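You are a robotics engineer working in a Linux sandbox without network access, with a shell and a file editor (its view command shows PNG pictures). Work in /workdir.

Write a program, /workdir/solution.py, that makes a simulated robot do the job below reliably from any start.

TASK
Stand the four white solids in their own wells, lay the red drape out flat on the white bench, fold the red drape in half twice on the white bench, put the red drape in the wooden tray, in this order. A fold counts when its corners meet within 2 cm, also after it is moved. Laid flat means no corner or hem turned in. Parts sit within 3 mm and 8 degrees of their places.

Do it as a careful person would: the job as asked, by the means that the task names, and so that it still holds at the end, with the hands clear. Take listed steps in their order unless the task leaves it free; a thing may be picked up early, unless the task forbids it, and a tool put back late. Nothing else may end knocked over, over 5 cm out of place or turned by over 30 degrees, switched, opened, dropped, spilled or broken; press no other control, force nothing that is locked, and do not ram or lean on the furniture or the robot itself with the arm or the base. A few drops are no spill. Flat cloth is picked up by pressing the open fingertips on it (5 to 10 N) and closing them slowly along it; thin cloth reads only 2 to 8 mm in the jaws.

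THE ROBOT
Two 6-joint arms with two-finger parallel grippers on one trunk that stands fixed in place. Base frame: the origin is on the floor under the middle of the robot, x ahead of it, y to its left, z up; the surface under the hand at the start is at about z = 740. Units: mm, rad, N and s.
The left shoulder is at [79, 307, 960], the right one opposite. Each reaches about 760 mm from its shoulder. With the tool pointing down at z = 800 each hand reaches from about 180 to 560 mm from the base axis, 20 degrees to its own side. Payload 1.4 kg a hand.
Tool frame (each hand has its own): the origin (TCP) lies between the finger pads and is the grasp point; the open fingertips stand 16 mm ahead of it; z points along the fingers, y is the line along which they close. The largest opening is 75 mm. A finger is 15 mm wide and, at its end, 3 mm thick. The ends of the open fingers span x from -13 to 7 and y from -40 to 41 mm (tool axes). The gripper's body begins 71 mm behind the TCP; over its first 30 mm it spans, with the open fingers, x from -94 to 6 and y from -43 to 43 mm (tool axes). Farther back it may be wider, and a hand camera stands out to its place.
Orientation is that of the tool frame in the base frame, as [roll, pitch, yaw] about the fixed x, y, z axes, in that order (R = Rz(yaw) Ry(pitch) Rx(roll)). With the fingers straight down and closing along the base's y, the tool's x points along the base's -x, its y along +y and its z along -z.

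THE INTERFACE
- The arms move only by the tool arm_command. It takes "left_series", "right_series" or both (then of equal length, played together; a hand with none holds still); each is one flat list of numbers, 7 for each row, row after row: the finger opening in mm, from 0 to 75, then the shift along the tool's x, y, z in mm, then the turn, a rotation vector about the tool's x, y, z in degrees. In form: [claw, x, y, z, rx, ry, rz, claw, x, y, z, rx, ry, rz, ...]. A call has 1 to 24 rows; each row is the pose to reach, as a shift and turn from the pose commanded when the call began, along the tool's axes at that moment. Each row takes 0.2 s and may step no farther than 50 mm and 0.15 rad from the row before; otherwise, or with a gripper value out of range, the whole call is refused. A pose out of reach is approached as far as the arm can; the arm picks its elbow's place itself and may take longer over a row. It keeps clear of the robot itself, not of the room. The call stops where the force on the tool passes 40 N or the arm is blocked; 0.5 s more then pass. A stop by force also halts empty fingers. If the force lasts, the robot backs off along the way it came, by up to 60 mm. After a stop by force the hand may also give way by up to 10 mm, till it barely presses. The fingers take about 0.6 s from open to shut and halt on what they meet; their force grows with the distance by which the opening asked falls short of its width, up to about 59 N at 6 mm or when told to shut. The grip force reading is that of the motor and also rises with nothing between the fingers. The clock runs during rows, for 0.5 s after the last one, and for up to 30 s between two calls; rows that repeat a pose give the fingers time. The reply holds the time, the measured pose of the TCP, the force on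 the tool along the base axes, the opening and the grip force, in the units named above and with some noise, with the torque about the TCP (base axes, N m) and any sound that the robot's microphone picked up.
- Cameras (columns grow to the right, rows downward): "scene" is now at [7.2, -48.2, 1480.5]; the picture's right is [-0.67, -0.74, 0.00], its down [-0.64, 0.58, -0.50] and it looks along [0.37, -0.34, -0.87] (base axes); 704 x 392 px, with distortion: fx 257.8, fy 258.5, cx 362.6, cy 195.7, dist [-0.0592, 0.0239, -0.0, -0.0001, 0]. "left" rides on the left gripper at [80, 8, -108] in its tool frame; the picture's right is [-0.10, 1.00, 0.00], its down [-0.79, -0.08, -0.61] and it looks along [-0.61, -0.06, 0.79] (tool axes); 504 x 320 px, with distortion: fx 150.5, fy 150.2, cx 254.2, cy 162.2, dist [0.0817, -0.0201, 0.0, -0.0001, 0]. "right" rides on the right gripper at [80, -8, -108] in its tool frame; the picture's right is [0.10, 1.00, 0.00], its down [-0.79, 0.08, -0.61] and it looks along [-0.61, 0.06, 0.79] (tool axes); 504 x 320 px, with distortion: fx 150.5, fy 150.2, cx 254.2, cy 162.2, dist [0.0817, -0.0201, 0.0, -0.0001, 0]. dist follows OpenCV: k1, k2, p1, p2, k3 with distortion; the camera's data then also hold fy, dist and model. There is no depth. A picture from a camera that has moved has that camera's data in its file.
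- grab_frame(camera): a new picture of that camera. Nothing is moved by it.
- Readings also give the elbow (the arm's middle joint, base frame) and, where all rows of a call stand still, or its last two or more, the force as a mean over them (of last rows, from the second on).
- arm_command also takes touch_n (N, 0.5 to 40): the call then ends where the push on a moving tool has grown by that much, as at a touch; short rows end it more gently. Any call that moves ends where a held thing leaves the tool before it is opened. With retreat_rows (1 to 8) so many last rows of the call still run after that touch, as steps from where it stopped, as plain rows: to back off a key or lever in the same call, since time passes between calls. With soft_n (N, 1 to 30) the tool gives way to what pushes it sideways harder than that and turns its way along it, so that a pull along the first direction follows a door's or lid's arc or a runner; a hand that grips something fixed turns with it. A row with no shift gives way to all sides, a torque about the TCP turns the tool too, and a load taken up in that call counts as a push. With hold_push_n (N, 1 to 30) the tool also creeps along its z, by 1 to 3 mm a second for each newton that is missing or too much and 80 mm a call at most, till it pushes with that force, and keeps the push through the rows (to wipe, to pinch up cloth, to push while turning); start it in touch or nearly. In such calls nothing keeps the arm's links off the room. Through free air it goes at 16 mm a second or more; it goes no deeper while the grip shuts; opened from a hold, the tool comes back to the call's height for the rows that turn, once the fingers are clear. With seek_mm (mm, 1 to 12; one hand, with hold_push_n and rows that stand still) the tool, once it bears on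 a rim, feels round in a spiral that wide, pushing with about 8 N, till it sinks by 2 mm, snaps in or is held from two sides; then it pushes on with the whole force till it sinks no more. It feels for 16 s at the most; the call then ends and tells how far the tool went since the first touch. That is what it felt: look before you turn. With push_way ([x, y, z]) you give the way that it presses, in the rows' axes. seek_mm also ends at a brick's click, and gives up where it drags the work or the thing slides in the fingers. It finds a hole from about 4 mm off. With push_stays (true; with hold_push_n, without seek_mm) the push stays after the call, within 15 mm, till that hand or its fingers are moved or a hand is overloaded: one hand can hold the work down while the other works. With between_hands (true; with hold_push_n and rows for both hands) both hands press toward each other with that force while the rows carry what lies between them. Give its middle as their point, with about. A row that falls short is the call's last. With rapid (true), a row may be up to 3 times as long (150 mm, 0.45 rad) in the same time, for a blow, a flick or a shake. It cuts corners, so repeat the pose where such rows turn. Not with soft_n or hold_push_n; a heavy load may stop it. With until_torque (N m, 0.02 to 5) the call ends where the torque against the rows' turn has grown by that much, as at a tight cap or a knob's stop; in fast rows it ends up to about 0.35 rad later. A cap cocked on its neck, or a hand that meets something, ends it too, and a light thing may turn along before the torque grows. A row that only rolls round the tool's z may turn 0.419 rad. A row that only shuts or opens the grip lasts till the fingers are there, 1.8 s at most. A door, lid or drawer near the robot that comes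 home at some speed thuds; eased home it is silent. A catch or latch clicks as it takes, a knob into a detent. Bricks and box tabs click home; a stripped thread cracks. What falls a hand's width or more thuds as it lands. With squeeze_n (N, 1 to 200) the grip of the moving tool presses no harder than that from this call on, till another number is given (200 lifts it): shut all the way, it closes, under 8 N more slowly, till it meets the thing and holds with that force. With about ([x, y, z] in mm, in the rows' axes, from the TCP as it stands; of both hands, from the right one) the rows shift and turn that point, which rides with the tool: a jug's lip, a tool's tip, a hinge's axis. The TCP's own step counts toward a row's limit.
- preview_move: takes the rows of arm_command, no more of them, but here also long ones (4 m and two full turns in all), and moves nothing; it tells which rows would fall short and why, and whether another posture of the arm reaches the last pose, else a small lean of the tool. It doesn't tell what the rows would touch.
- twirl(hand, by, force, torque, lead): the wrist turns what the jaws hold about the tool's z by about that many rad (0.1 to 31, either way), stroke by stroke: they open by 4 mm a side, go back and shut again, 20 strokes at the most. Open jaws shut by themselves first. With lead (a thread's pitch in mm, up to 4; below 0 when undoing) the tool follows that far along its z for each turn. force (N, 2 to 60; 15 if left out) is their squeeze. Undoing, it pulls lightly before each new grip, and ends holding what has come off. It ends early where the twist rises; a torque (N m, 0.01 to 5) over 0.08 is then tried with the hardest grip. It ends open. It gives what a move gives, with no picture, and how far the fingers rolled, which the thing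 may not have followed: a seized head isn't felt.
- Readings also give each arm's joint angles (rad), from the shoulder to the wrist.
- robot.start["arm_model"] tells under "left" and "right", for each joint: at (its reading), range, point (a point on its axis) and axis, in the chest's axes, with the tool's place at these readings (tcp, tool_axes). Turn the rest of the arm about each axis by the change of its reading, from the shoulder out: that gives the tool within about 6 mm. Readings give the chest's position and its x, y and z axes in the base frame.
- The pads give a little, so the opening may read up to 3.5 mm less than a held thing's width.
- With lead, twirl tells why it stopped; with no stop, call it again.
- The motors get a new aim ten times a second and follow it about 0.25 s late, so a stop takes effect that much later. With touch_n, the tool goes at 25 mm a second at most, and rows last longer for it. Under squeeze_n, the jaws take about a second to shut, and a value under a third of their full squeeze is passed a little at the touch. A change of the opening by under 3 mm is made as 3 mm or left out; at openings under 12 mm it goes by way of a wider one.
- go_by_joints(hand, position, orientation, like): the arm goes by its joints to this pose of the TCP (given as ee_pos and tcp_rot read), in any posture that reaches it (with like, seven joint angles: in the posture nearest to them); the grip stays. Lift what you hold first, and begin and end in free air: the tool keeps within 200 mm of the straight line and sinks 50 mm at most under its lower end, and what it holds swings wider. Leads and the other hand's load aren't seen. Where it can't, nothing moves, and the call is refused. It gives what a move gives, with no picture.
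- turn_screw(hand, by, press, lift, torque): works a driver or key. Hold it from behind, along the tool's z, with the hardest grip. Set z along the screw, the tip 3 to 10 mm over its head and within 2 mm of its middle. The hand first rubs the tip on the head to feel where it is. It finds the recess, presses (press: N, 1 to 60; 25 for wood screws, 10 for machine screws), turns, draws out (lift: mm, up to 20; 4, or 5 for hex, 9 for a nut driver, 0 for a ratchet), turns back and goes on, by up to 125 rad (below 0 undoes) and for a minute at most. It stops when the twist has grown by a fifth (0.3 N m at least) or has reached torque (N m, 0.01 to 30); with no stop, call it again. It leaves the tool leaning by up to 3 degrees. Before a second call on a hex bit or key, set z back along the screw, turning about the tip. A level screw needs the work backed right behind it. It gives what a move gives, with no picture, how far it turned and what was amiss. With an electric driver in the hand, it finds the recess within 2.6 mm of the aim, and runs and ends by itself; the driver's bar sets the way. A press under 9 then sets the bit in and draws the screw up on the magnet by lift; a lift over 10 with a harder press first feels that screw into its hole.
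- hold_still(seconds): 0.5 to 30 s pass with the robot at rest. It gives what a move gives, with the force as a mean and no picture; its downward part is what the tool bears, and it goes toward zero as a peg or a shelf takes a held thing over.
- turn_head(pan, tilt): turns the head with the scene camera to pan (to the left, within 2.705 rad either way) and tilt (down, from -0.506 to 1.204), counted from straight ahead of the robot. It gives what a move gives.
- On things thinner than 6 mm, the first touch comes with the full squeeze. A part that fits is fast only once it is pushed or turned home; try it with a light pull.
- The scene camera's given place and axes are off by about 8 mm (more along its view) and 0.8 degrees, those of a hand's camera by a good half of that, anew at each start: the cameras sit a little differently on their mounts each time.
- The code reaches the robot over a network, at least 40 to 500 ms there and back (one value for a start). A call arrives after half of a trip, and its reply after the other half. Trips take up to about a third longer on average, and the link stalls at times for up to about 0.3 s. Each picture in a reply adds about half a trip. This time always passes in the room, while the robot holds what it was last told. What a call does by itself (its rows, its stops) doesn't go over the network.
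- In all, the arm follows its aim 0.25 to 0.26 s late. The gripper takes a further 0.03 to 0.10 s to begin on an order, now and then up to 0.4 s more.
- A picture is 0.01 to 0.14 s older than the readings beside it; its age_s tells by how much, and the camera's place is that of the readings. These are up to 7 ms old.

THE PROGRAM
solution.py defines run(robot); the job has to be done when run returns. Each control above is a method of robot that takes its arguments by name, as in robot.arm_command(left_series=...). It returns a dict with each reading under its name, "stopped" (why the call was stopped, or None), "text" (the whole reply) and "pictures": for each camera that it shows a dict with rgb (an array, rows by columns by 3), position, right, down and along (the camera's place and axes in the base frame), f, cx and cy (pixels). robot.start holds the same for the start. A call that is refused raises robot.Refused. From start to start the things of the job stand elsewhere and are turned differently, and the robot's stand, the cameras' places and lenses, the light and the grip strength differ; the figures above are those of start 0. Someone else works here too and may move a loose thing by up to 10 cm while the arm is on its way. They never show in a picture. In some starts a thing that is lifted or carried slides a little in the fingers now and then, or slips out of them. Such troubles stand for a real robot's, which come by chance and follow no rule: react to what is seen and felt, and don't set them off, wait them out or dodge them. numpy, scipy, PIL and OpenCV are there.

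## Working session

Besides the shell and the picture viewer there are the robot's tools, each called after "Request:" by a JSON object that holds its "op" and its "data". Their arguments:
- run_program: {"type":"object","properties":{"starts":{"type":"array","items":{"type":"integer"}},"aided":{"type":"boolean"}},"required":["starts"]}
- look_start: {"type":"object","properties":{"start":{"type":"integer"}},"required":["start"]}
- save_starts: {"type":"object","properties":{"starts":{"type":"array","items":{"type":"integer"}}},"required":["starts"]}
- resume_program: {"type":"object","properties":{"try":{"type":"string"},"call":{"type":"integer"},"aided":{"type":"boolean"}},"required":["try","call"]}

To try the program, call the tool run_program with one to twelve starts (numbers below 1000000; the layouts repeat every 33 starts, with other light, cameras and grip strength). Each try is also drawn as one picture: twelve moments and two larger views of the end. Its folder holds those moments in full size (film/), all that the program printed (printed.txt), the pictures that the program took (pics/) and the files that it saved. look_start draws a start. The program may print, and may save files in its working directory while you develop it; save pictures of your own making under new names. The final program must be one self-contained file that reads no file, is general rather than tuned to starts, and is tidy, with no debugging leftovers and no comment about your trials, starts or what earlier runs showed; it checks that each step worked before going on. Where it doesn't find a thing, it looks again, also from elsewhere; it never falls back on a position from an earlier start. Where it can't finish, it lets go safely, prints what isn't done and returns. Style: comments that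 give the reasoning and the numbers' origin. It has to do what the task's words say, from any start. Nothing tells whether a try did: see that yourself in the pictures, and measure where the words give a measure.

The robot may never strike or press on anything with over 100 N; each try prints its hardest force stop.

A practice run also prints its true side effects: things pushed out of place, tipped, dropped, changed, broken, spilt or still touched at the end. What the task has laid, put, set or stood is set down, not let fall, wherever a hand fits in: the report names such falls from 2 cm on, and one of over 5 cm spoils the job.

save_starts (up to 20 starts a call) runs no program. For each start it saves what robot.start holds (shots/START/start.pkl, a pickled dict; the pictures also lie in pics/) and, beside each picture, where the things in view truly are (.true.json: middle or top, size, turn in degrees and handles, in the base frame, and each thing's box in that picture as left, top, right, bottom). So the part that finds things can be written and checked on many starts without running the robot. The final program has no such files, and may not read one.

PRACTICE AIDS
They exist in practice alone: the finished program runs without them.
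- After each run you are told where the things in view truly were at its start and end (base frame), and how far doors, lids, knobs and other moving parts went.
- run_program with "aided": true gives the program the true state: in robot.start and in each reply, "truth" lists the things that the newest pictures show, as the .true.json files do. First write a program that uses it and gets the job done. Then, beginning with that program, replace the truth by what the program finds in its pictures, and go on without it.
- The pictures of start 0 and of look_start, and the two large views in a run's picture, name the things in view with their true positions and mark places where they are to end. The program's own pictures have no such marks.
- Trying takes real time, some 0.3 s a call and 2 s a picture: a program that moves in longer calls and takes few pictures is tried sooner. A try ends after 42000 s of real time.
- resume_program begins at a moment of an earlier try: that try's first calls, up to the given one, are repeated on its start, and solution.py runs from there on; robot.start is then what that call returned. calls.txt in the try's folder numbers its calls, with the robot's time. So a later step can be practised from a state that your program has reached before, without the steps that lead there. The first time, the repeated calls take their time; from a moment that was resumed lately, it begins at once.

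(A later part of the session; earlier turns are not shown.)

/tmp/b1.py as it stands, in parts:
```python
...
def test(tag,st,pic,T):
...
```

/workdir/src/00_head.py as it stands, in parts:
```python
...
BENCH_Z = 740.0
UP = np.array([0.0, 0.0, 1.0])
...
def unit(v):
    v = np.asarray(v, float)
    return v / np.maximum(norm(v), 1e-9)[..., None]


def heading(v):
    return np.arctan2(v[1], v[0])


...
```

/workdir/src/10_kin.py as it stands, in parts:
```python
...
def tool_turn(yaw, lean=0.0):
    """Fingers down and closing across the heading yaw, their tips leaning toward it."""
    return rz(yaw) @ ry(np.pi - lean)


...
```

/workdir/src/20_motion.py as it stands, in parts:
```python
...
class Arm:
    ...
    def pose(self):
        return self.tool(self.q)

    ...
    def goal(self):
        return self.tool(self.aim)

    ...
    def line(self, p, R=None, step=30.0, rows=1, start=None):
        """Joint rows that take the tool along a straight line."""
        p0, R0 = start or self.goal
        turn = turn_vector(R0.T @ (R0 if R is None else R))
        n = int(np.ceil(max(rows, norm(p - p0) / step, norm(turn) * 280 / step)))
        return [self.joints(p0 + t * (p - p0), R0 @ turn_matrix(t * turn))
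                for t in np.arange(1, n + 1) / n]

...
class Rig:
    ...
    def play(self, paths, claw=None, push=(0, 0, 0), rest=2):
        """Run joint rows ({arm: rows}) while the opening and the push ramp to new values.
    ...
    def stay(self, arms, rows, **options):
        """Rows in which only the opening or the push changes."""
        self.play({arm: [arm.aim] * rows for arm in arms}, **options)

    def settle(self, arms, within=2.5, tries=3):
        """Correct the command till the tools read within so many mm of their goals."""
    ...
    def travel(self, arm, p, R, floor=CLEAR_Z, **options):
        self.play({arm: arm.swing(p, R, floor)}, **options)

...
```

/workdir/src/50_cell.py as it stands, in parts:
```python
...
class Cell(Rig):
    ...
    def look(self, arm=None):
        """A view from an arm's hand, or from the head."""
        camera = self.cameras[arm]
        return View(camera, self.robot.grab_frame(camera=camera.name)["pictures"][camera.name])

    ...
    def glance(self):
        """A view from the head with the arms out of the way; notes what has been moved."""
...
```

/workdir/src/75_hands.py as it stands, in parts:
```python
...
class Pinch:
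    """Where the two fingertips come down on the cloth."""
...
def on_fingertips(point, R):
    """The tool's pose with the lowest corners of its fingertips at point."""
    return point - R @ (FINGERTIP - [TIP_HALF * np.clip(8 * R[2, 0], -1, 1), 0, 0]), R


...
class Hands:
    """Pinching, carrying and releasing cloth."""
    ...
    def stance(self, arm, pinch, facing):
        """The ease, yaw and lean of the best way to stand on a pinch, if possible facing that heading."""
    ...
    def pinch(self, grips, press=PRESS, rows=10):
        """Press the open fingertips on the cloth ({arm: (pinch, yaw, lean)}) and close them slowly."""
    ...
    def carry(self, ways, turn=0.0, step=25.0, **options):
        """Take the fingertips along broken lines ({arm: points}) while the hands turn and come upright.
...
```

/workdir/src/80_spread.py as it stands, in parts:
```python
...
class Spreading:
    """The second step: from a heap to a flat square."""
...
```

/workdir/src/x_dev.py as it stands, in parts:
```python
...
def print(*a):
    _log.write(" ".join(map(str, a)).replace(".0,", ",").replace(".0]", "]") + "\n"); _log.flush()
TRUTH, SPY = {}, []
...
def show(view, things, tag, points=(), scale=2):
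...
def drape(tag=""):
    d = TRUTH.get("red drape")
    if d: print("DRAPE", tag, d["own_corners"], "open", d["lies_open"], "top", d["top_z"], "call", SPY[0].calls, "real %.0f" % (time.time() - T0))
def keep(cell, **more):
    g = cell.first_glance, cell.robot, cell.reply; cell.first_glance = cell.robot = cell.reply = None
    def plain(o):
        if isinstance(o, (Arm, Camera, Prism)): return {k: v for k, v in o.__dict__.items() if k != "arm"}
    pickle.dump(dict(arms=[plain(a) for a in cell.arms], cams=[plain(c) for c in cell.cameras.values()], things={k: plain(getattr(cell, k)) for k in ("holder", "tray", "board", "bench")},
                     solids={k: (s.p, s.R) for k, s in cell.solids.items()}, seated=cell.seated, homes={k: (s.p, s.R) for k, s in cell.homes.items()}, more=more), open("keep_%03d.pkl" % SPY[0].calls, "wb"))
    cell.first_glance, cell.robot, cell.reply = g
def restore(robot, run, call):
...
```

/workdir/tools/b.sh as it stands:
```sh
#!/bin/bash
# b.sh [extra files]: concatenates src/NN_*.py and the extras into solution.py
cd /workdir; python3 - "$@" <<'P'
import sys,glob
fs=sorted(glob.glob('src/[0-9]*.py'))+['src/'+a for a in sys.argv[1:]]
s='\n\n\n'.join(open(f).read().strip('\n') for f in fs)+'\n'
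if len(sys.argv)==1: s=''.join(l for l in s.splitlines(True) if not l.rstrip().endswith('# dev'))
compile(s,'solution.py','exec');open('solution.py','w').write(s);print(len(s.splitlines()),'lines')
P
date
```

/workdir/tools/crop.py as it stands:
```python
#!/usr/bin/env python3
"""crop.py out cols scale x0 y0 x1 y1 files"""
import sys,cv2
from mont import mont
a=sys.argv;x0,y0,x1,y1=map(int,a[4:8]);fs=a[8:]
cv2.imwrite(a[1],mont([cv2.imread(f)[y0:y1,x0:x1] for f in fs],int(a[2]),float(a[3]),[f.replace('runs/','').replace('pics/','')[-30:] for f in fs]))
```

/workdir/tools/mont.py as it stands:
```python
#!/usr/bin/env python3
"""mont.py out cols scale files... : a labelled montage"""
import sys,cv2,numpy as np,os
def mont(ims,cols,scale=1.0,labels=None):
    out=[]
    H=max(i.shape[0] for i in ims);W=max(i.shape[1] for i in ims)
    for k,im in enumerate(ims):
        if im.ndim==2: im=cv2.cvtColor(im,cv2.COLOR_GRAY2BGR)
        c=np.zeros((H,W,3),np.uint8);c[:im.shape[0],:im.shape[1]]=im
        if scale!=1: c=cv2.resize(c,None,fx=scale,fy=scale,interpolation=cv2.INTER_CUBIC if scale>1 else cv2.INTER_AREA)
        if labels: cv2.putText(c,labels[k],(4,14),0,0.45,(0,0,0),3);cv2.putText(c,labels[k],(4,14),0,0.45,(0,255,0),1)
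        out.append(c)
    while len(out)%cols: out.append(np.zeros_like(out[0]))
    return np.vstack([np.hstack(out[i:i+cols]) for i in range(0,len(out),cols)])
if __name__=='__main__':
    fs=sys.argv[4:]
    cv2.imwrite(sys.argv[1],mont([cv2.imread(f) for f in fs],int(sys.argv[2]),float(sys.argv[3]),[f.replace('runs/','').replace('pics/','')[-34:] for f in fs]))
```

```bash
cd /workdir; for d in runs/026_*; do echo == $d; grep -v "refind\|pressed\|^site\|^shift\| width \|^area\|  tip" $d/log.txt | cut -c1-170; done
```

```text
== runs/026_start1
DRAPE 0 [[483, 195, 740], [377, 268, 745], [440, 133, 741], [558, 116, 741]] open 0.23 top 811.0 call 53 real 89
  pair 0.003 0.00 0.00 [536.7  82.7] [518.9 265.1] [[-84, 0], [84, 40]]
  ! stopped in row 8 (left hand): the held thing left the tool; the commanded pose is now the measured one [5.7, 6]
   widths [1.8, 1.8] call 66
   stretch 375 360
DRAPE laid [[566, 242, 741], [282, 217, 742], [475, -97, 741], [430, 15, 741]] open 0.59 top 773.0 call 81 real 284
DRAPE 1 [[561, 245, 741], [281, 217, 742], [476, -95, 741], [430, 12, 741]] open 0.63 top 770.0 call 86 real 298
  pair 0.121 0.97 0.11 [281.  215.7] [ 441.6 -119.3] [[-70, 0], [116, 0]]
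  ! stopped in row 5 (right hand): the held thing left the tool; the commanded pose is now the measured one [13.8, 14.4]
   widths [0, 0] call 100
  ! stopped in row 8 (right hand): the held thing left the tool; the commanded pose is now the measured one [5.7, 5.7]
   widths [0, 1.5] call 108
   widths [0] call 113
FAILED no grip
DRAPE 2 [[560, 244, 741], [268, 211, 742], [474, -90, 741], [429, 10, 741]] open 0.65 top 768.0 call 119 real 492
  pair 0.045 0.12 0.01 [585.4 -82.7] [606.6 297.1] [[-105, -20], [87, 35]]
  ! stopped in row 9 (left hand): the held thing left the tool; the commanded pose is now the measured one [2.4, 2.7]
   widths [1.8, 1.8] call 133
   stretch 411 391
DRAPE laid [[572, 244, 745], [280, 188, 742], [459, -122, 741], [435, 16, 741]] open 0.6 top 773.0 call 141 real 621
DRAPE 3 [[567, 242, 741], [280, 188, 742], [459, -122, 741], [435, 12, 741]] open 0.63 top 771.0 call 146 real 634
  pair 0.079 0.83 0.00 [281.6 187.6] [ 445.4 -117.5] [[-61, 0], [118, 0]]
   widths [1.5, 1.8] call 157
   stretch 404 375
DRAPE laid [[608, 282, 741], [236, 308, 741], [234, -71, 741], [580, -99, 741]] open 0.89 top 760.0 call 166 real 752
DRAPE 4 [[609, 283, 741], [231, 304, 741], [206, -64, 741], [579, -99, 741]] open 0.92 top 757.0 call 171 real 763
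real 763
== runs/026_start11
DRAPE 0 [[461, 298, 740], [354, 370, 741], [413, 244, 743], [533, 193, 741]] open 0.21 top 809.0 call 52 real 98
  pair 0.005 0.46 0.00 [327.6 223.2] [497.4 172.9] None
  pair 0.004 0.01 0.00 [525.6 192.9] [502.1 373.5] None
  pair 0.003 0.46 0.01 [327.6 223.2] [525.6 192.9] None
  pair 0.003 0.00 0.46 [423.6 385.4] [327.6 223.2] None
  pair 0.002 0.00 0.00 [497.4 172.9] [502.1 373.5] None
  pair 0.002 0.46 0.00 [327.6 223.2] [523. 229.] None
  pair 0.002 0.00 0.46 [502.1 373.5] [327.6 223.2] [[6, 0], [62, 35]]
   widths [2.2, 3] call 62
   stretch 401 378
DRAPE laid [[269, 283, 741], [477, 95, 741], [310, -33, 742], [502, 138, 741]] open 0.39 top 779.0 call 78 real 333
DRAPE 1 [[262, 279, 743], [477, 97, 741], [312, -34, 742], [502, 142, 741]] open 0.45 top 781.0 call 83 real 354
  pair 0.130 0.04 0.87 [ 327.4 -103.2] [499.4 145.7] [[-128, 0], [55, 0]]
  ! stopped in row 9 (left hand): the held thing left the tool; the commanded pose is now the measured one [5, 9.2]
   widths [1.8, 3] call 97
   stretch 330 301
DRAPE laid [[242, 288, 747], [231, -97, 747], [547, 7, 758], [589, 264, 741]] open 0.8 top 771.0 call 105 real 532
DRAPE 2 [[243, 287, 747], [232, -97, 746], [571, 2, 752], [605, 252, 741]] open 0.83 top 766.0 call 110 real 548
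  pair 0.599 0.65 0.81 [240.2 291. ] [231.  -98.2] [[-91, 0], [89, 0]]
  ! stopped in row 9 (right hand): the held thing left the tool; the commanded pose is now the measured one [4, 5.5]
   widths [2, 1.8] call 124
   stretch 416 393
DRAPE laid [[289, 317, 740], [263, -76, 741], [619, -71, 750], [620, 307, 741]] open 0.87 top 765.0 call 132 real 658
DRAPE 3 [[288, 314, 741], [237, -68, 742], [619, -72, 749], [619, 307, 741]] open 0.9 top 761.0 call 137 real 670
  pair 0.820 0.80 0.89 [617.3 310.5] [253.5 318.4] None
  pair 0.810 0.82 0.80 [623.5 -72.8] [617.3 310.5] [[-108, -20], [78, 45]]
   widths [1.5, 1.8] call 148
   stretch 382 366
DRAPE laid [[242, 320, 741], [228, -73, 741], [541, -89, 744], [590, 293, 741]] open 0.84 top 774.0 call 155 real 774
DRAPE 4 [[241, 320, 741], [229, -74, 741], [539, -85, 741], [612, 281, 741]] open 0.87 top 767.0 call 160 real 790
real 790
== runs/026_start13
DRAPE 0 [[489, 214, 741], [359, 281, 741], [456, 122, 743], [552, 99, 741]] open 0.24 top 802.0 call 62 real 109
  pair 0.015 0.00 0.71 [539.7 249.6] [357.4 283.1] None
  pair 0.009 0.00 0.71 [548.7 219.5] [357.4 283.1] None
  pair 0.009 0.71 0.00 [357.4 283.1] [457.2  31.5] [[-89, 0], [112, 25]]
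   widths [0, 2] call 73
  ! stopped in row 7 (left hand): the held thing left the tool; the commanded pose is now the measured one [10.5]
   widths [0] call 82
   widths [2.7] call 87
   stretch 373 348
DRAPE laid [[492, 308, 741], [235, 298, 741], [147, -4, 741], [470, -89, 741]] open 0.68 top 774.0 call 99 real 405
DRAPE 1 [[496, 296, 741], [223, 308, 741], [120, 9, 737], [476, -97, 741]] open 0.75 top 770.0 call 104 real 425
  pair 1.105 0.98 0.98 [474.5 -94.6] [493.4 299.2] [[-89, 0], [87, 0]]
   widths [2, 1.7] call 114
   stretch 389 367
DRAPE laid [[580, 309, 741], [222, 304, 741], [229, -79, 741], [584, -69, 741]] open 0.88 top 767.0 call 121 real 561
DRAPE 2 [[610, 300, 741], [223, 304, 741], [228, -79, 741], [608, -68, 743]] open 0.91 top 769.0 call 126 real 573
  pair 0.961 0.98 0.91 [219.8 304.5] [228.4 -76.6] [[-91, 0], [87, 0]]
   widths [1.7, 1.7] call 137
   stretch 407 383
DRAPE laid [[610, 320, 742], [255, 319, 741], [256, -72, 741], [612, -72, 744]] open 0.89 top 769.0 call 145 real 691
DRAPE 3 [[607, 311, 742], [227, 316, 742], [213, -78, 741], [602, -80, 744]] open 0.99 top 750.0 call 150 real 703
real 703
== runs/026_start21
DRAPE 0 [[393, 128, 741], [284, 193, 741], [386, 23, 741], [491, 45, 741]] open 0.25 top 809.0 call 60 real 117
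  pair 0.011 0.14 0.12 [285.  192.3] [355.7 -52.6] None
  pair 0.011 0.18 0.12 [276.5 136.1] [355.7 -52.6] None
  pair 0.005 0.12 0.02 [355.7 -52.6] [501.2  57.3] None
  pair 0.005 0.01 0.14 [459.  159.4] [285.  192.3] None
  pair 0.002 0.02 0.14 [501.2  57.3] [285.  192.3] None
  pair 0.002 0.01 0.18 [459.  159.4] [276.5 136.1] None
  pair 0.001 0.00 0.14 [487.3  20.5] [285.  192.3] None
  pair 0.001 0.02 0.18 [501.2  57.3] [276.5 136.1] None
  pair 0.001 0.12 0.01 [355.7 -52.6] [459.  159.4] None
  pair 0.001 0.00 0.18 [487.3  20.5] [276.5 136.1] None
  pair 0.001 0.18 0.00 [276.5 136.1] [487.3  20.5] None
  pair 0.001 0.01 0.00 [299.   29.6] [487.3  20.5] None
  pair 0.000 0.01 0.02 [299.   29.6] [501.2  57.3] None
  pair 0.000 0.00 0.00 [304.3  57. ] [487.3  20.5] None
  pair 0.000 0.00 0.02 [304.3  57. ] [501.2  57.3] None
  pair 0.000 0.00 0.00 [306.8  77.4] [487.3  20.5] None
  pair 0.000 0.01 0.01 [299.   29.6] [459.  159.4] None
  pair 0.000 0.01 0.01 [459.  159.4] [299.   29.6] None
  pair 0.000 0.01 0.00 [459.  159.4] [306.8  77.4] None
  pair 0.000 0.00 0.02 [306.8  77.4] [501.2  57.3] None
  pair 0.000 0.01 0.00 [459.  159.4] [304.3  57. ] None
  pair 0.000 0.00 0.01 [304.3  57. ] [459.  159.4] None
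FAILED no two places on the drape are within reach of the hands
DRAPE 1 [[393, 128, 741], [284, 193, 741], [386, 23, 741], [491, 45, 741]] open 0.25 top 809.0 call 64 real 122
  pair 0.014 0.16 0.20 [284.8 192.6] [355.3 -53.5] None
  pair 0.012 0.15 0.20 [276.8 136. ] [355.3 -53.5] None
  pair 0.007 0.20 0.02 [355.3 -53.5] [501.8  57.3] None
  pair 0.005 0.01 0.16 [459.7 159.4] [284.8 192.6] None
  pair 0.002 0.02 0.16 [501.8  57.3] [284.8 192.6] None
  pair 0.002 0.01 0.15 [459.7 159.4] [276.8 136. ] None
  pair 0.001 0.00 0.16 [486.2  19.1] [284.8 192.6] [[-41, 0], [122, 25]]
   widths [1.7, 1.7] call 74
   stretch 439 417
DRAPE laid [[245, 161, 741], [561, 350, 747], [428, 39, 741], [425, -110, 756]] open 0.61 top 778.0 call 90 real 360
DRAPE 2 [[245, 161, 741], [578, 352, 741], [429, 40, 743], [433, -110, 760]] open 0.65 top 768.0 call 95 real 378
  pair 0.323 0.14 0.97 [577.5 355.6] [245.3 162.9] [[30, 15], [41, 10]]
   widths [1.7, 1.7] call 105
   stretch 402 372
DRAPE laid [[274, -80, 743], [282, 295, 741], [617, 303, 744], [623, -82, 751]] open 0.87 top 763.0 call 113 real 485
DRAPE 3 [[241, -74, 741], [273, 293, 741], [617, 303, 744], [623, -82, 751]] open 0.9 top 764.0 call 118 real 496
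  pair 0.554 0.64 0.77 [624.7 -82.9] [617.5 303.8] [[-75, 20], [78, 45]]
   widths [1.7, 1.7] call 129
   stretch 392 359
DRAPE laid [[279, -76, 741], [276, 305, 751], [565, 313, 744], [578, -67, 757]] open 0.82 top 769.0 call 137 real 580
DRAPE 4 [[279, -77, 741], [277, 304, 751], [578, 308, 741], [601, -64, 754]] open 0.84 top 763.0 call 142 real 594
real 594
== runs/026_start23
DRAPE 0 [[488, 272, 741], [378, 354, 741], [435, 191, 741], [576, 165, 741]] open 0.25 top 799.0 call 62 real 108
  pair 0.014 0.61 0.00 [576.2 166. ] [504.4 347.7] None
  pair 0.008 0.31 0.61 [335.6 210.1] [576.2 166. ] None
  pair 0.006 0.61 0.00 [576.2 166. ] [429.2 360.3] None
  pair 0.005 0.61 0.07 [576.2 166. ] [376.5 353.7] None
  pair 0.005 0.31 0.01 [335.6 210.1] [525.9 121.4] None
  pair 0.004 0.00 0.31 [429.2 360.3] [335.6 210.1] None
  pair 0.003 0.00 0.07 [544.7 304.3] [376.5 353.7] None
  pair 0.002 0.07 0.05 [376.5 353.7] [427.9 114.1] [[-78, 0], [102, 40]]
   widths [0, 1.4] call 73
   widths [0] call 80
   widths [0] call 87
FAILED no grip
DRAPE 1 [[489, 278, 741], [369, 359, 741], [434, 176, 742], [577, 165, 741]] open 0.28 top 796.0 call 93 real 335
  pair 0.015 0.28 0.12 [366.5 358.2] [336.4 189. ] None
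  pair 0.012 0.64 0.00 [576.3 167.4] [493.5 349.3] None
  pair 0.010 0.64 0.28 [576.3 167.4] [366.5 358.2] None
  pair 0.009 0.00 0.28 [548.  309.5] [366.5 358.2] None
  pair 0.006 0.64 0.00 [576.3 167.4] [423.9 363.1] None
  pair 0.004 0.12 0.64 [336.4 189. ] [576.3 167.4] None
  pair 0.003 0.28 0.01 [366.5 358.2] [450.   88.6] [[-90, 0], [107, 45]]
   widths [1.8, 0] call 104
   widths [1.8] call 111
   stretch 405 384
DRAPE laid [[552, 161, 746], [254, 301, 740], [361, -20, 761], [430, -73, 766]] open 0.57 top 775.0 call 124 real 549
DRAPE 2 [[553, 161, 745], [249, 298, 741], [343, -28, 765], [425, -72, 768]] open 0.59 top 773.0 call 129 real 561
  pair 0.027 0.00 0.02 [234.2 295.8] [234.6 -71.4] [[-107, 0], [90, 0]]
   widths [1.4, 1.8] call 140
   stretch 407 391
DRAPE laid [[595, 165, 746], [275, 356, 754], [351, 30, 742], [426, -86, 755]] open 0.69 top 775.0 call 149 real 662
DRAPE 3 [[598, 168, 746], [274, 363, 752], [347, 33, 742], [411, -103, 751]] open 0.73 top 764.0 call 154 real 674
  pair 0.483 0.76 0.41 [600.6 171.7] [273.1 375.8] None
  pair 0.091 0.02 0.76 [ 411.  -108.1] [600.6 171.7] [[-129, -20], [56, 0]]
   widths [0.7, 2.2] call 165
   stretch 372 352
DRAPE laid [[616, 296, 772], [255, 291, 751], [240, -85, 741], [580, -54, 741]] open 0.9 top 782.0 call 173 real 777
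DRAPE 4 [[632, 283, 745], [255, 291, 751], [240, -85, 741], [611, -69, 741]] open 0.94 top 757.0 call 178 real 791
real 791
== runs/026_start3
DRAPE 0 [[412, 154, 741], [303, 226, 741], [370, 54, 741], [491, 42, 741]] open 0.25 top 808.0 call 47 real 88
  pair 0.007 0.07 0.12 [321.6 -12.9] [489.9  44.9] None
  pair 0.007 0.05 0.07 [300.6 225. ] [321.6 -12.9] None
  pair 0.004 0.00 0.07 [293.3 171.7] [321.6 -12.9] None
  pair 0.003 0.01 0.05 [470.5 184.5] [300.6 225. ] None
  pair 0.003 0.00 0.07 [347.7 235.3] [321.6 -12.9] None
  pair 0.002 0.12 0.05 [489.9  44.9] [300.6 225. ] [[-44, 0], [119, 25]]
   widths [0, 2.1] call 57
   widths [1.8] call 63
   stretch 462 437
DRAPE laid [[289, 96, 741], [579, 311, 741], [373, -14, 741], [535, -139, 741]] open 0.47 top 785.0 call 80 real 339
DRAPE 1 [[289, 96, 741], [606, 283, 741], [372, -12, 741], [528, -141, 741]] open 0.49 top 772.0 call 85 real 359
  pair 0.095 0.97 0.06 [286.4  97.9] [ 529.4 -138.1] [[-52, 0], [136, -5]]
   widths [2, 1.7] call 95
   stretch 439 411
DRAPE laid [[254, 309, 741], [558, 169, 742], [393, 66, 741], [342, -46, 741]] open 0.63 top 772.0 call 106 real 503
DRAPE 2 [[220, 302, 741], [560, 160, 745], [386, 55, 741], [327, -56, 741]] open 0.66 top 773.0 call 111 real 517
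  pair 0.084 0.22 0.20 [217.8 304. ] [ 208.9 -105.7] [[-108, 0], [89, 0]]
  ! stopped in row 8 (left hand): the held thing left the tool; the commanded pose is now the measured one [11.4, 7.2]
   widths [2.1, 2.1] call 125
   stretch 418 397
DRAPE laid [[249, 306, 741], [564, 173, 748], [466, -13, 741], [362, -41, 741]] open 0.66 top 770.0 call 133 real 653
DRAPE 3 [[215, 304, 741], [566, 172, 747], [465, -14, 741], [360, -41, 741]] open 0.7 top 761.0 call 138 real 665
  pair 0.068 0.15 0.39 [245.2 -98.7] [496.5 -88.6] None
  pair 0.052 0.39 0.01 [496.5 -88.6] [567.  177.2] [[-105, 0], [75, 0]]
   widths [2.1, 2.1] call 149
   stretch 308 288
DRAPE laid [[229, 267, 741], [582, 239, 741], [555, -6, 741], [228, -47, 749]] open 0.81 top 768.0 call 157 real 781
DRAPE 4 [[229, 267, 741], [595, 237, 741], [543, 3, 741], [228, -47, 749]] open 0.84 top 759.0 call 162 real 796
real 796
```

```bash
cd /workdir && python3 tools/crop.py v/a.png 6 0.54 430 150 940 560 $(for s in 3 1 11 21 13 23; do ls runs/026_start$s/dbg_*{take,end}.jpg 2>/dev/null | sort | tail -n +2; done)
```

```text
(no output)
```

View /workdir/v/a.png

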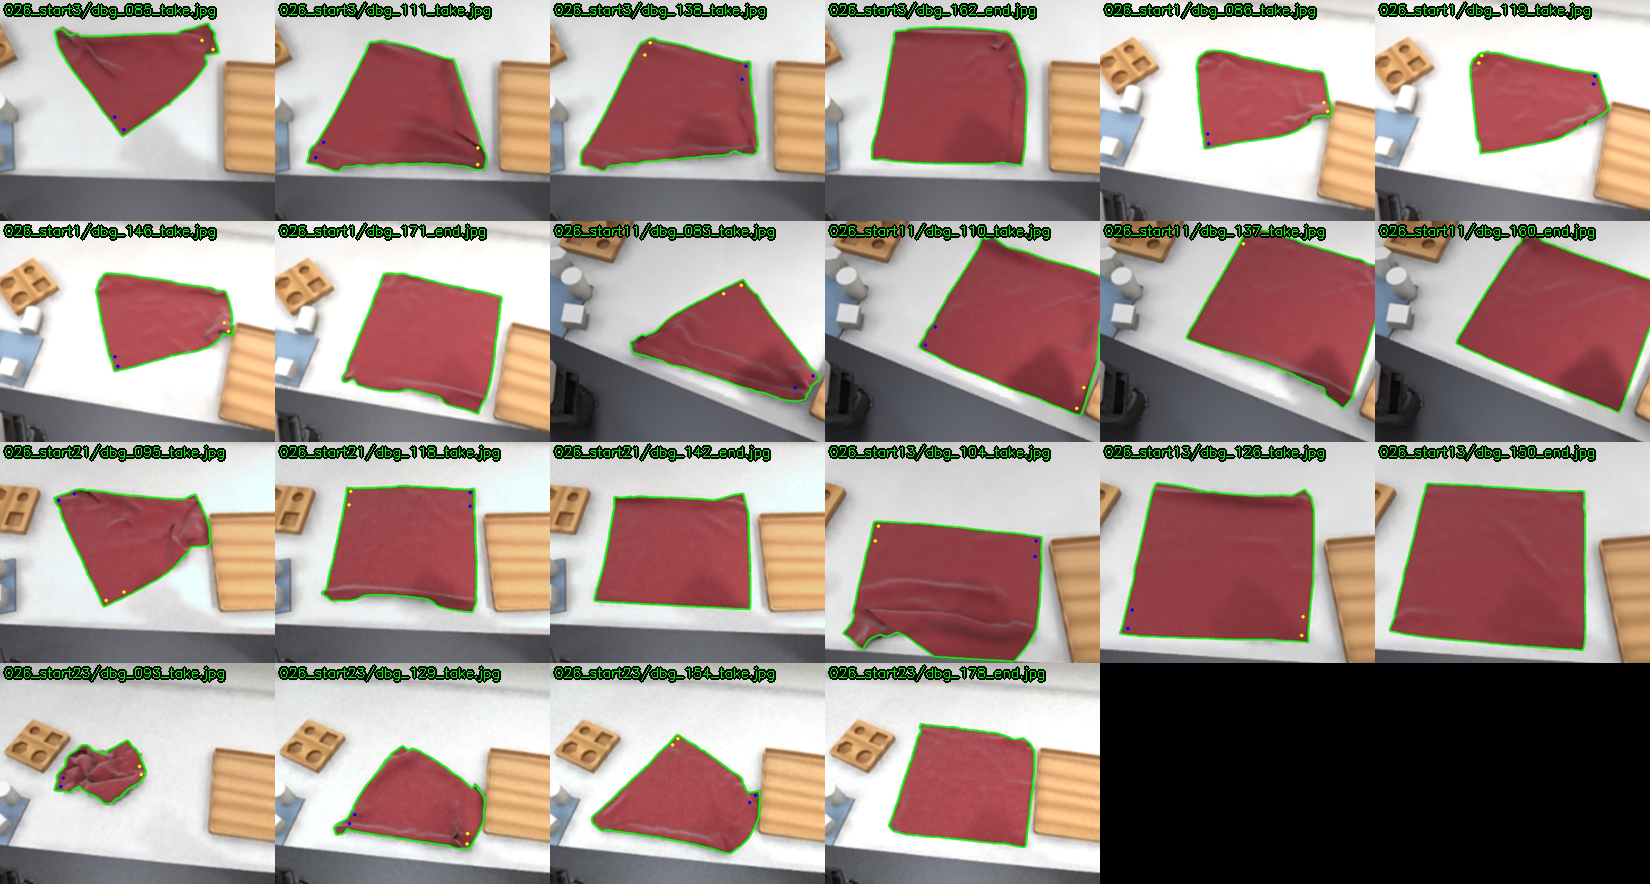

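```bash
cd /workdir && cp src/x_run.py old/x_spread.py
cat > src/x_run.py <<'E'
def main(robot):
    c, more = restore(robot, "026_start13", 150); h = Hands(c); L, R = c.arms
    tests = [((300, -10, 25), (300, -10, 40)), ((390, 6, 32), (390, -5, 15)), ((480, -25, 25), (470, 12, 42))]
    for pair in tests:
        grips = {}
        for arm, hem, s, (x, o, i) in zip(c.arms, (314, -79), (-1, 1), pair):
            p = Pinch(np.array([x, hem + s * o, 740.]), np.array([x, hem + s * i, 740.]))
            e, yaw, lean = h.stance(arm, p, 0.0); grips[arm] = on_fingertips(p.p, tool_turn(yaw, lean)), p.opening
            c.travel(arm, grips[arm][0][0] + 95 * UP, grips[arm][0][1], claw=p.opening, rest=0)
        c.play({a: a.line(p + 25 * UP, Rr, 20) for a, ((p, Rr), _) in grips.items()}); c.settle(c.arms)
        c.play({a: a.line(*pose, 6) for a, (pose, _) in grips.items()}, rest=0); c.stay(c.arms, 3, push=-4 * UP)
        def see(tag):
            for a in c.arms: show(c.look(a), [], a.hand + tag)
            print(tag, [(a.width, (a.pose[0] - a.goal[0]).round(1).tolist(), a.force[2]) for a in c.arms])
        see("a"); c.stay(c.arms, 5, push=-4 * UP, claw=13.0); see("b"); c.stay(c.arms, 1, push=-4 * UP, claw=0.0)
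        c.play({a: a.line(p + 30 * UP, Rr, 7) for a, ((p, Rr), _) in grips.items()}); see("c")
        c.play({a: a.line(p + 3 * UP, Rr, 7) for a, ((p, Rr), _) in grips.items()}); c.stay(c.arms, 3, claw=45.0)
        c.play({a: a.line(p + 30 * UP, Rr, 15) for a, ((p, Rr), _) in grips.items()}); see("d")
E
tools/b.sh x_dev.py x_run.py
```

```text
2001 lines
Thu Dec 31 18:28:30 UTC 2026
```

Request:
{"op": "resume_program", "data": {"try": "026_start13", "call": 150, "aided": true}}

```text
start 13: the program ran to its end; ended at 462 s after 75 calls; force stops 0; side effects: drape tray was pushed out of place; picture: runs/027_start13/film.png
truly, at the start (base frame, mm): wooden holder middle [520.0, 469.0, 752.0], turned -16.0 degrees; white cube middle [220.0, 420.0, 770.0], turned -90.0 degrees; white cylinder middle [300.0, 421.0, 783.0], turned -90.0 degrees; white six-sided prism middle [321.0, 556.0, 776.0], turned -94.0 degrees; white ball middle [219.0, 504.0, 774.0], turned -90.0 degrees; red drape middle [450.0, 168.0, 758.0], its own corners [[489.0, 214.0, 741.0], [359.0, 281.0, 741.0], [456.0, 122.0, 743.0], [552.0, 99.0, 741.0]], 24% lying open; drape tray top [337.0, -213.0, 745.0], turned -81.0 degrees; parts board middle [259.0, 462.0, 747.0], turned -90.0 degrees; wooden tray middle [337.0, -213.0, 754.0], turned -81.0 degrees
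truly, at the end (base frame, mm): wooden holder middle [520.0, 469.0, 752.0], turned -16.0 degrees; white cube middle [220.0, 420.0, 770.0], turned -90.0 degrees; white cylinder middle [300.0, 421.0, 783.0], turned -90.0 degrees; white six-sided prism middle [321.0, 556.0, 776.0], turned -94.0 degrees; white ball middle [219.0, 504.0, 774.0], turned -90.0 degrees; red drape middle [406.0, 136.0, 741.0], its own corners [[587.0, 335.0, 741.0], [225.0, 335.0, 742.0], [217.0, -58.0, 741.0], [599.0, -54.0, 743.0]], 96% lying open; white bench top [496.0, 140.0, 740.0], turned 90.0 degrees; drape tray top [339.0, -268.0, 745.0], turned -81.0 degrees; wooden tray middle [339.0, -268.0, 754.0], turned -81.0 degrees; parts board middle [259.0, 462.0, 747.0], turned -90.0 degrees
```

```bash
cd /workdir; cat runs/027_*/log.txt | sed 's/np.float64//g'; python3 tools/crop.py v/a.png 8 0.95 390 200 610 380 runs/027_*/dbg_*left?.jpg runs/027_*/dbg_*right?.jpg
```

```text
a [(34.3, [-0.9, -0.6, -1.6], (6.3)), (49, [-1.5, -3, -2.5], (9.8))]
  ! stopped in row 5 (left hand): the held thing left the tool; the commanded pose is now the measured one [11.6, 13.3]
b [(11.6, [-1.6, -4.6, -1.5], (6.4)), (13.3, [0.3, 9, -1.8], (3.2))]
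c [(2.7, [3, -5.1, 2.7], (-3.3)), (1.7, [7.9, 13.8, 11.1], (-3.1))]
d [(44.5, [4.4, -1, 4.1], (-2.8)), (44.9, [3.3, 5.9, 11.6], (-1.9))]
a [(25.8, [-4.3, -0.2, -1.3], (7.2)), (20.1, [-1, -0.7, -2.7], (7.5))]
b [(11.9, [-4.3, 0.8, -1.6], (8.1)), (14.3, [-1.5, 0.3, -2.7], (7.0))]
  ! stopped in row 5 (left hand): the held thing left the tool; the commanded pose is now the measured one [0, 0]
c [(0, [-1.9, 1.8, 0.1], (-3.3)), (0, [0.4, -0.5, 1], (-2.7))]
d [(44.9, [1.6, 0.9, 4.6], (-3.0)), (44.9, [2.8, 1.7, 6.1], (-2.3))]
a [(51, [-0.3, -0.1, -1], (8.3)), (29.9, [-5.8, -1.9, -3.5], (8.3))]
b [(13.3, [-1.6, -3.8, -0.9], (7.5)), (11.9, [-6.2, -2.3, -3.5], (8.4))]
  ! stopped in row 4 (right hand): the held thing left the tool; the commanded pose is now the measured one [1.7, 0]
c [(1.7, [-0.7, -1.6, 1.9], (-3.1)), (0, [1.1, 2.1, 3.6], (-1.5))]
d [(45.6, [0.3, 0.9, 5.1], (-2.4)), (44.9, [-4.6, -0.5, 0.5], (-2.7))]
real 885
```

View /workdir/v/a.png

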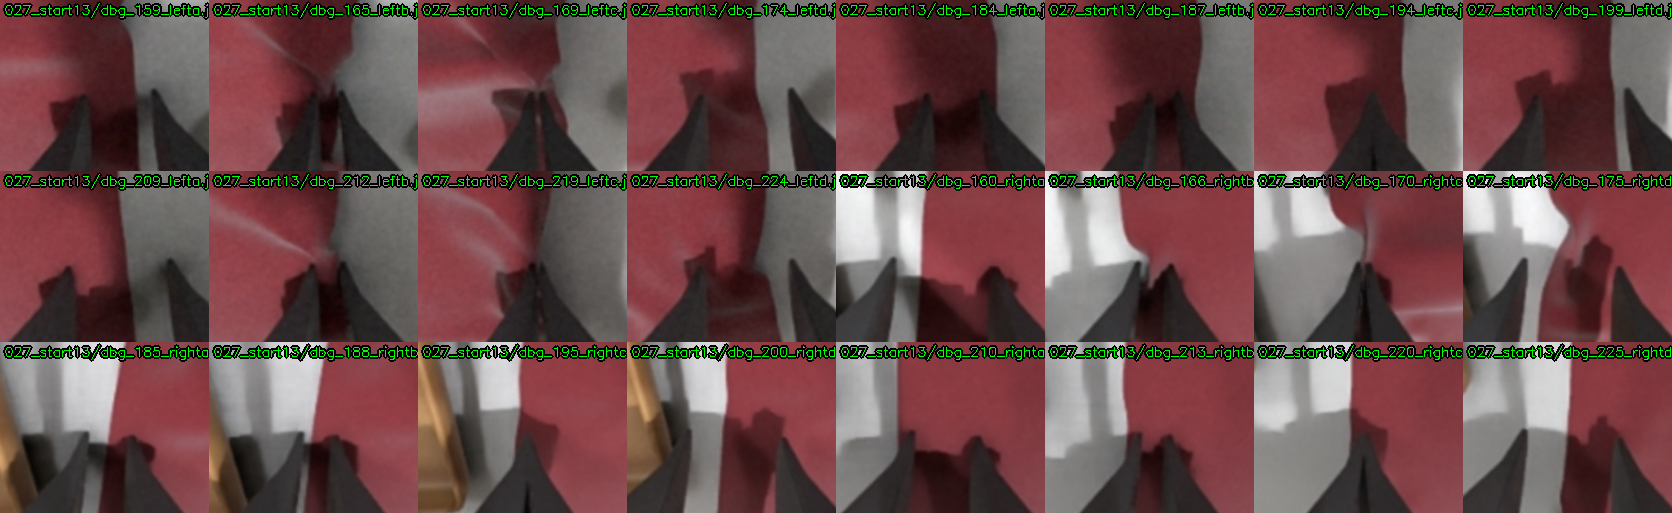

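```bash
cd /workdir && cat > src/x_run.py <<'E'
def own(): return np.array(TRUTH["red drape"]["own_corners"], float) * [1, 1, 0] + BENCH_Z * UP
def cpinch(corner, along, inward, alpha):
    d = np.cos(alpha) * inward + np.sin(alpha) * along
    inner = corner + 13 * (along + inward) + 16 * d / max(np.cos(alpha), np.sin(alpha))
    return Pinch(inner - 48 * d, inner)
def main(robot):
    c, more = restore(robot, "026_start13", 150); h = Hands(c); L, R = c.arms
    c.look(); o = own(); grips = {}; goal = {}
    for arm, a, b, t, tb in ((L, 0, 3, 1, 2), (R, 3, 0, 2, 1)):
        al, inw = unit(o[b] - o[a]), unit(o[t] - o[a])
        p = cpinch(o[a], al, inw, np.pi / 4); e, *st = h.stance(arm, p, heading(al)); print(e, np.degrees(st)); grips[arm] = p, *st
        goal[arm] = o[t] + 29 * (unit(o[tb] - o[t]) - inw)
    h.pinch(grips)
    def see(tag, arms=c.arms):
        for a in arms: show(c.look(a), [], a.hand + tag)
        drape(tag)
    see("got")
    def arc(a, b, peak): return [a + t * (b - a) + z * peak * UP for t, z in ((0.1, 0.3), (0.4, 1), (0.6, 1), (0.93, 0.3))] + [b + 12 * UP]
    h.carry({a: arc(grips[a][0].inner, goal[a], 125) for a in c.arms}, step=18)
    c.settle(c.arms); see("over"); keep(c)
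    h.carry({a: [goal[a] + 5 * UP] for a in c.arms}, step=4)
    h.carry({a: [goal[a] + [-12, 0, 5]] for a in c.arms}, step=4, claw=40.0); see("open")
    h.carry({a: [goal[a] + [-12, 0, 70]] for a in c.arms}, step=10); see("up")
    show(c.glance(), [], "fold1"); c.heap = None; drape("fold1"); keep(c)
    o = own(); along = np.array([1.0, 0, 0]); inw = unit(o[1] - o[2]); along = np.cross(inw, UP)
    e0 = (o[2] + o[3]) / 2 + 70 * along; g = (o[0] + o[1]) / 2 + 70 * along - 30 * inw
    p = Pinch(e0 - 15 * inw, e0 + 32 * inw); e, *st = h.stance(L, p, 0); print(e, np.degrees(st))
    h.pinch({L: (p, *st)}); see("got2", [L])
    h.carry({L: arc(p.inner, g, 125)[:3]}, step=18); see("mid2", [L]); show(c.look(), [], "mid2")
    h.carry({L: arc(p.inner, g, 125)[3:]}, step=18); c.settle([L]); see("over2", [L])
    h.carry({L: [g + 12 * inw + 9 * UP]}, step=4, claw=40.0); see("open2", [L])
    h.carry({L: [g + 12 * inw + 70 * UP]}, step=10); see("up2", [L])
    show(c.glance(), [], "fold2"); drape("fold2"); keep(c)
E
tools/b.sh x_dev.py x_run.py
```

```text
2016 lines
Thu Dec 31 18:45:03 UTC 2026
```

Request:
{"op": "resume_program", "data": {"try": "026_start13", "call": 150, "aided": true}}

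```text
start 13: the program ran to its end; ended at 444 s after 52 calls; force stops 0; side effects: drape tray was pushed out of place; picture: runs/028_start13/film.png
truly, at the start (base frame, mm): wooden holder middle [520.0, 469.0, 752.0], turned -16.0 degrees; white cube middle [220.0, 420.0, 770.0], turned -90.0 degrees; white cylinder middle [300.0, 421.0, 783.0], turned -90.0 degrees; white six-sided prism middle [321.0, 556.0, 776.0], turned -94.0 degrees; white ball middle [219.0, 504.0, 774.0], turned -90.0 degrees; red drape middle [450.0, 168.0, 758.0], its own corners [[489.0, 214.0, 741.0], [359.0, 281.0, 741.0], [456.0, 122.0, 743.0], [552.0, 99.0, 741.0]], 24% lying open; drape tray top [337.0, -213.0, 745.0], turned -81.0 degrees; parts board middle [259.0, 462.0, 747.0], turned -90.0 degrees; wooden tray middle [337.0, -213.0, 754.0], turned -81.0 degrees
truly, at the end (base frame, mm): wooden holder middle [520.0, 469.0, 752.0], turned -16.0 degrees; white cube middle [220.0, 420.0, 770.0], turned -90.0 degrees; white cylinder middle [300.0, 421.0, 783.0], turned -90.0 degrees; white six-sided prism middle [321.0, 556.0, 776.0], turned -94.0 degrees; white ball middle [219.0, 504.0, 774.0], turned -90.0 degrees; red drape middle [303.0, 212.0, 744.0], its own corners [[288.0, 306.0, 744.0], [225.0, 312.0, 743.0], [227.0, 246.0, 745.0], [271.0, 310.0, 748.0]], 25% lying open; white bench top [496.0, 140.0, 740.0], turned 90.0 degrees; drape tray top [339.0, -268.0, 745.0], turned -81.0 degrees; parts board middle [259.0, 462.0, 747.0], turned -90.0 degrees
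```

```bash
cd /workdir; grep -v refind runs/028_*/log.txt | sed 's/np.float64//g'; cat > tools/dm.py <<'E'
#!/usr/bin/env python3
"""dm.py cols scale files: montage of dbg jpgs, hand views cut round the fingers, scene views round the red"""
import sys,cv2,numpy as np
from mont import mont
ims=[]
for f in sys.argv[3:]:
    im=cv2.imread(f)
    if im.shape[1]<1100: ims.append(im[60:460,254:754]); continue
    i=im.astype(int); m=cv2.morphologyEx(np.uint8(i[...,2]-2*i[...,1]+i[...,0]>45),cv2.MORPH_OPEN,np.ones((7,7)))
    ys,xs=np.nonzero(m); cx,cy=((xs.min()+xs.max())//2,(ys.min()+ys.max())//2) if len(xs) else (700,400)
    cx=np.clip(cx,250,im.shape[1]-250); cy=np.clip(cy,200,im.shape[0]-200); ims.append(im[cy-200:cy+200,cx-250:cx+250])
cv2.imwrite('/workdir/v/a.png',mont(ims,int(sys.argv[1]),float(sys.argv[2]),[f.split('start')[-1].replace('dbg_','')[:-4] for f in sys.argv[3:]]))
E
python3 tools/dm.py 4 0.8 runs/028_*/dbg_*.jpg
```

```text
0.8902111433795281 [-45.7  20. ]
0.6838788412816035 [44.5 25. ]
   pressed left [-0.4  0.7 -0.2] [-2.9  0.   6.2]
   pressed right [-5.4 -2.2 -4.1] [-10.   -4.8   7.4]
   widths [1.7, 1.7] call 162
DRAPE got [[588, 300, 781], [237, 313, 742], [231, -79, 741], [600, -57, 755]] open 0.96 top 781.0 call 164 real 30
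DRAPE over [[252, 291, 777], [228, 316, 743], [199, -77, 741], [251, -58, 744]] open 0.48 top 777.0 call 170 real 54
DRAPE open [[265, 305, 772], [215, 315, 743], [173, -60, 741], [239, -57, 743]] open 0.48 top 772.0 call 174 real 64
DRAPE up [[275, 311, 759], [215, 316, 743], [174, -61, 741], [240, -58, 743]] open 0.48 top 759.0 call 177 real 71
DRAPE fold1 [[275, 311, 759], [215, 316, 743], [174, -61, 741], [240, -58, 743]] open 0.48 top 759.0 call 180 real 75
0.4506239137435292 [ -6.2 -10. ]
   pressed left [-1.5 -0.  -0.6] [-1.8  3.   7.9]
   widths [3.1] call 188
DRAPE got2 [[278, 299, 758], [217, 306, 743], [186, -85, 741], [264, -55, 779]] open 0.45 top 791.0 call 189 real 109
DRAPE mid2 [[278, 299, 758], [217, 306, 743], [270, 115, 811], [291, 157, 855]] open 0.27 top 902.0 call 191 real 119
DRAPE over2 [[287, 304, 753], [225, 312, 743], [238, 231, 745], [276, 288, 764]] open 0.24 top 791.0 call 196 real 136
DRAPE open2 [[288, 305, 745], [225, 312, 743], [228, 244, 746], [271, 310, 749]] open 0.25 top 773.0 call 198 real 141
DRAPE up2 [[288, 306, 744], [225, 312, 743], [227, 246, 745], [271, 310, 748]] open 0.25 top 773.0 call 200 real 146
DRAPE fold2 [[288, 306, 744], [225, 312, 743], [227, 246, 745], [271, 310, 748]] open 0.25 top 773.0 call 202 real 149
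real 149
```

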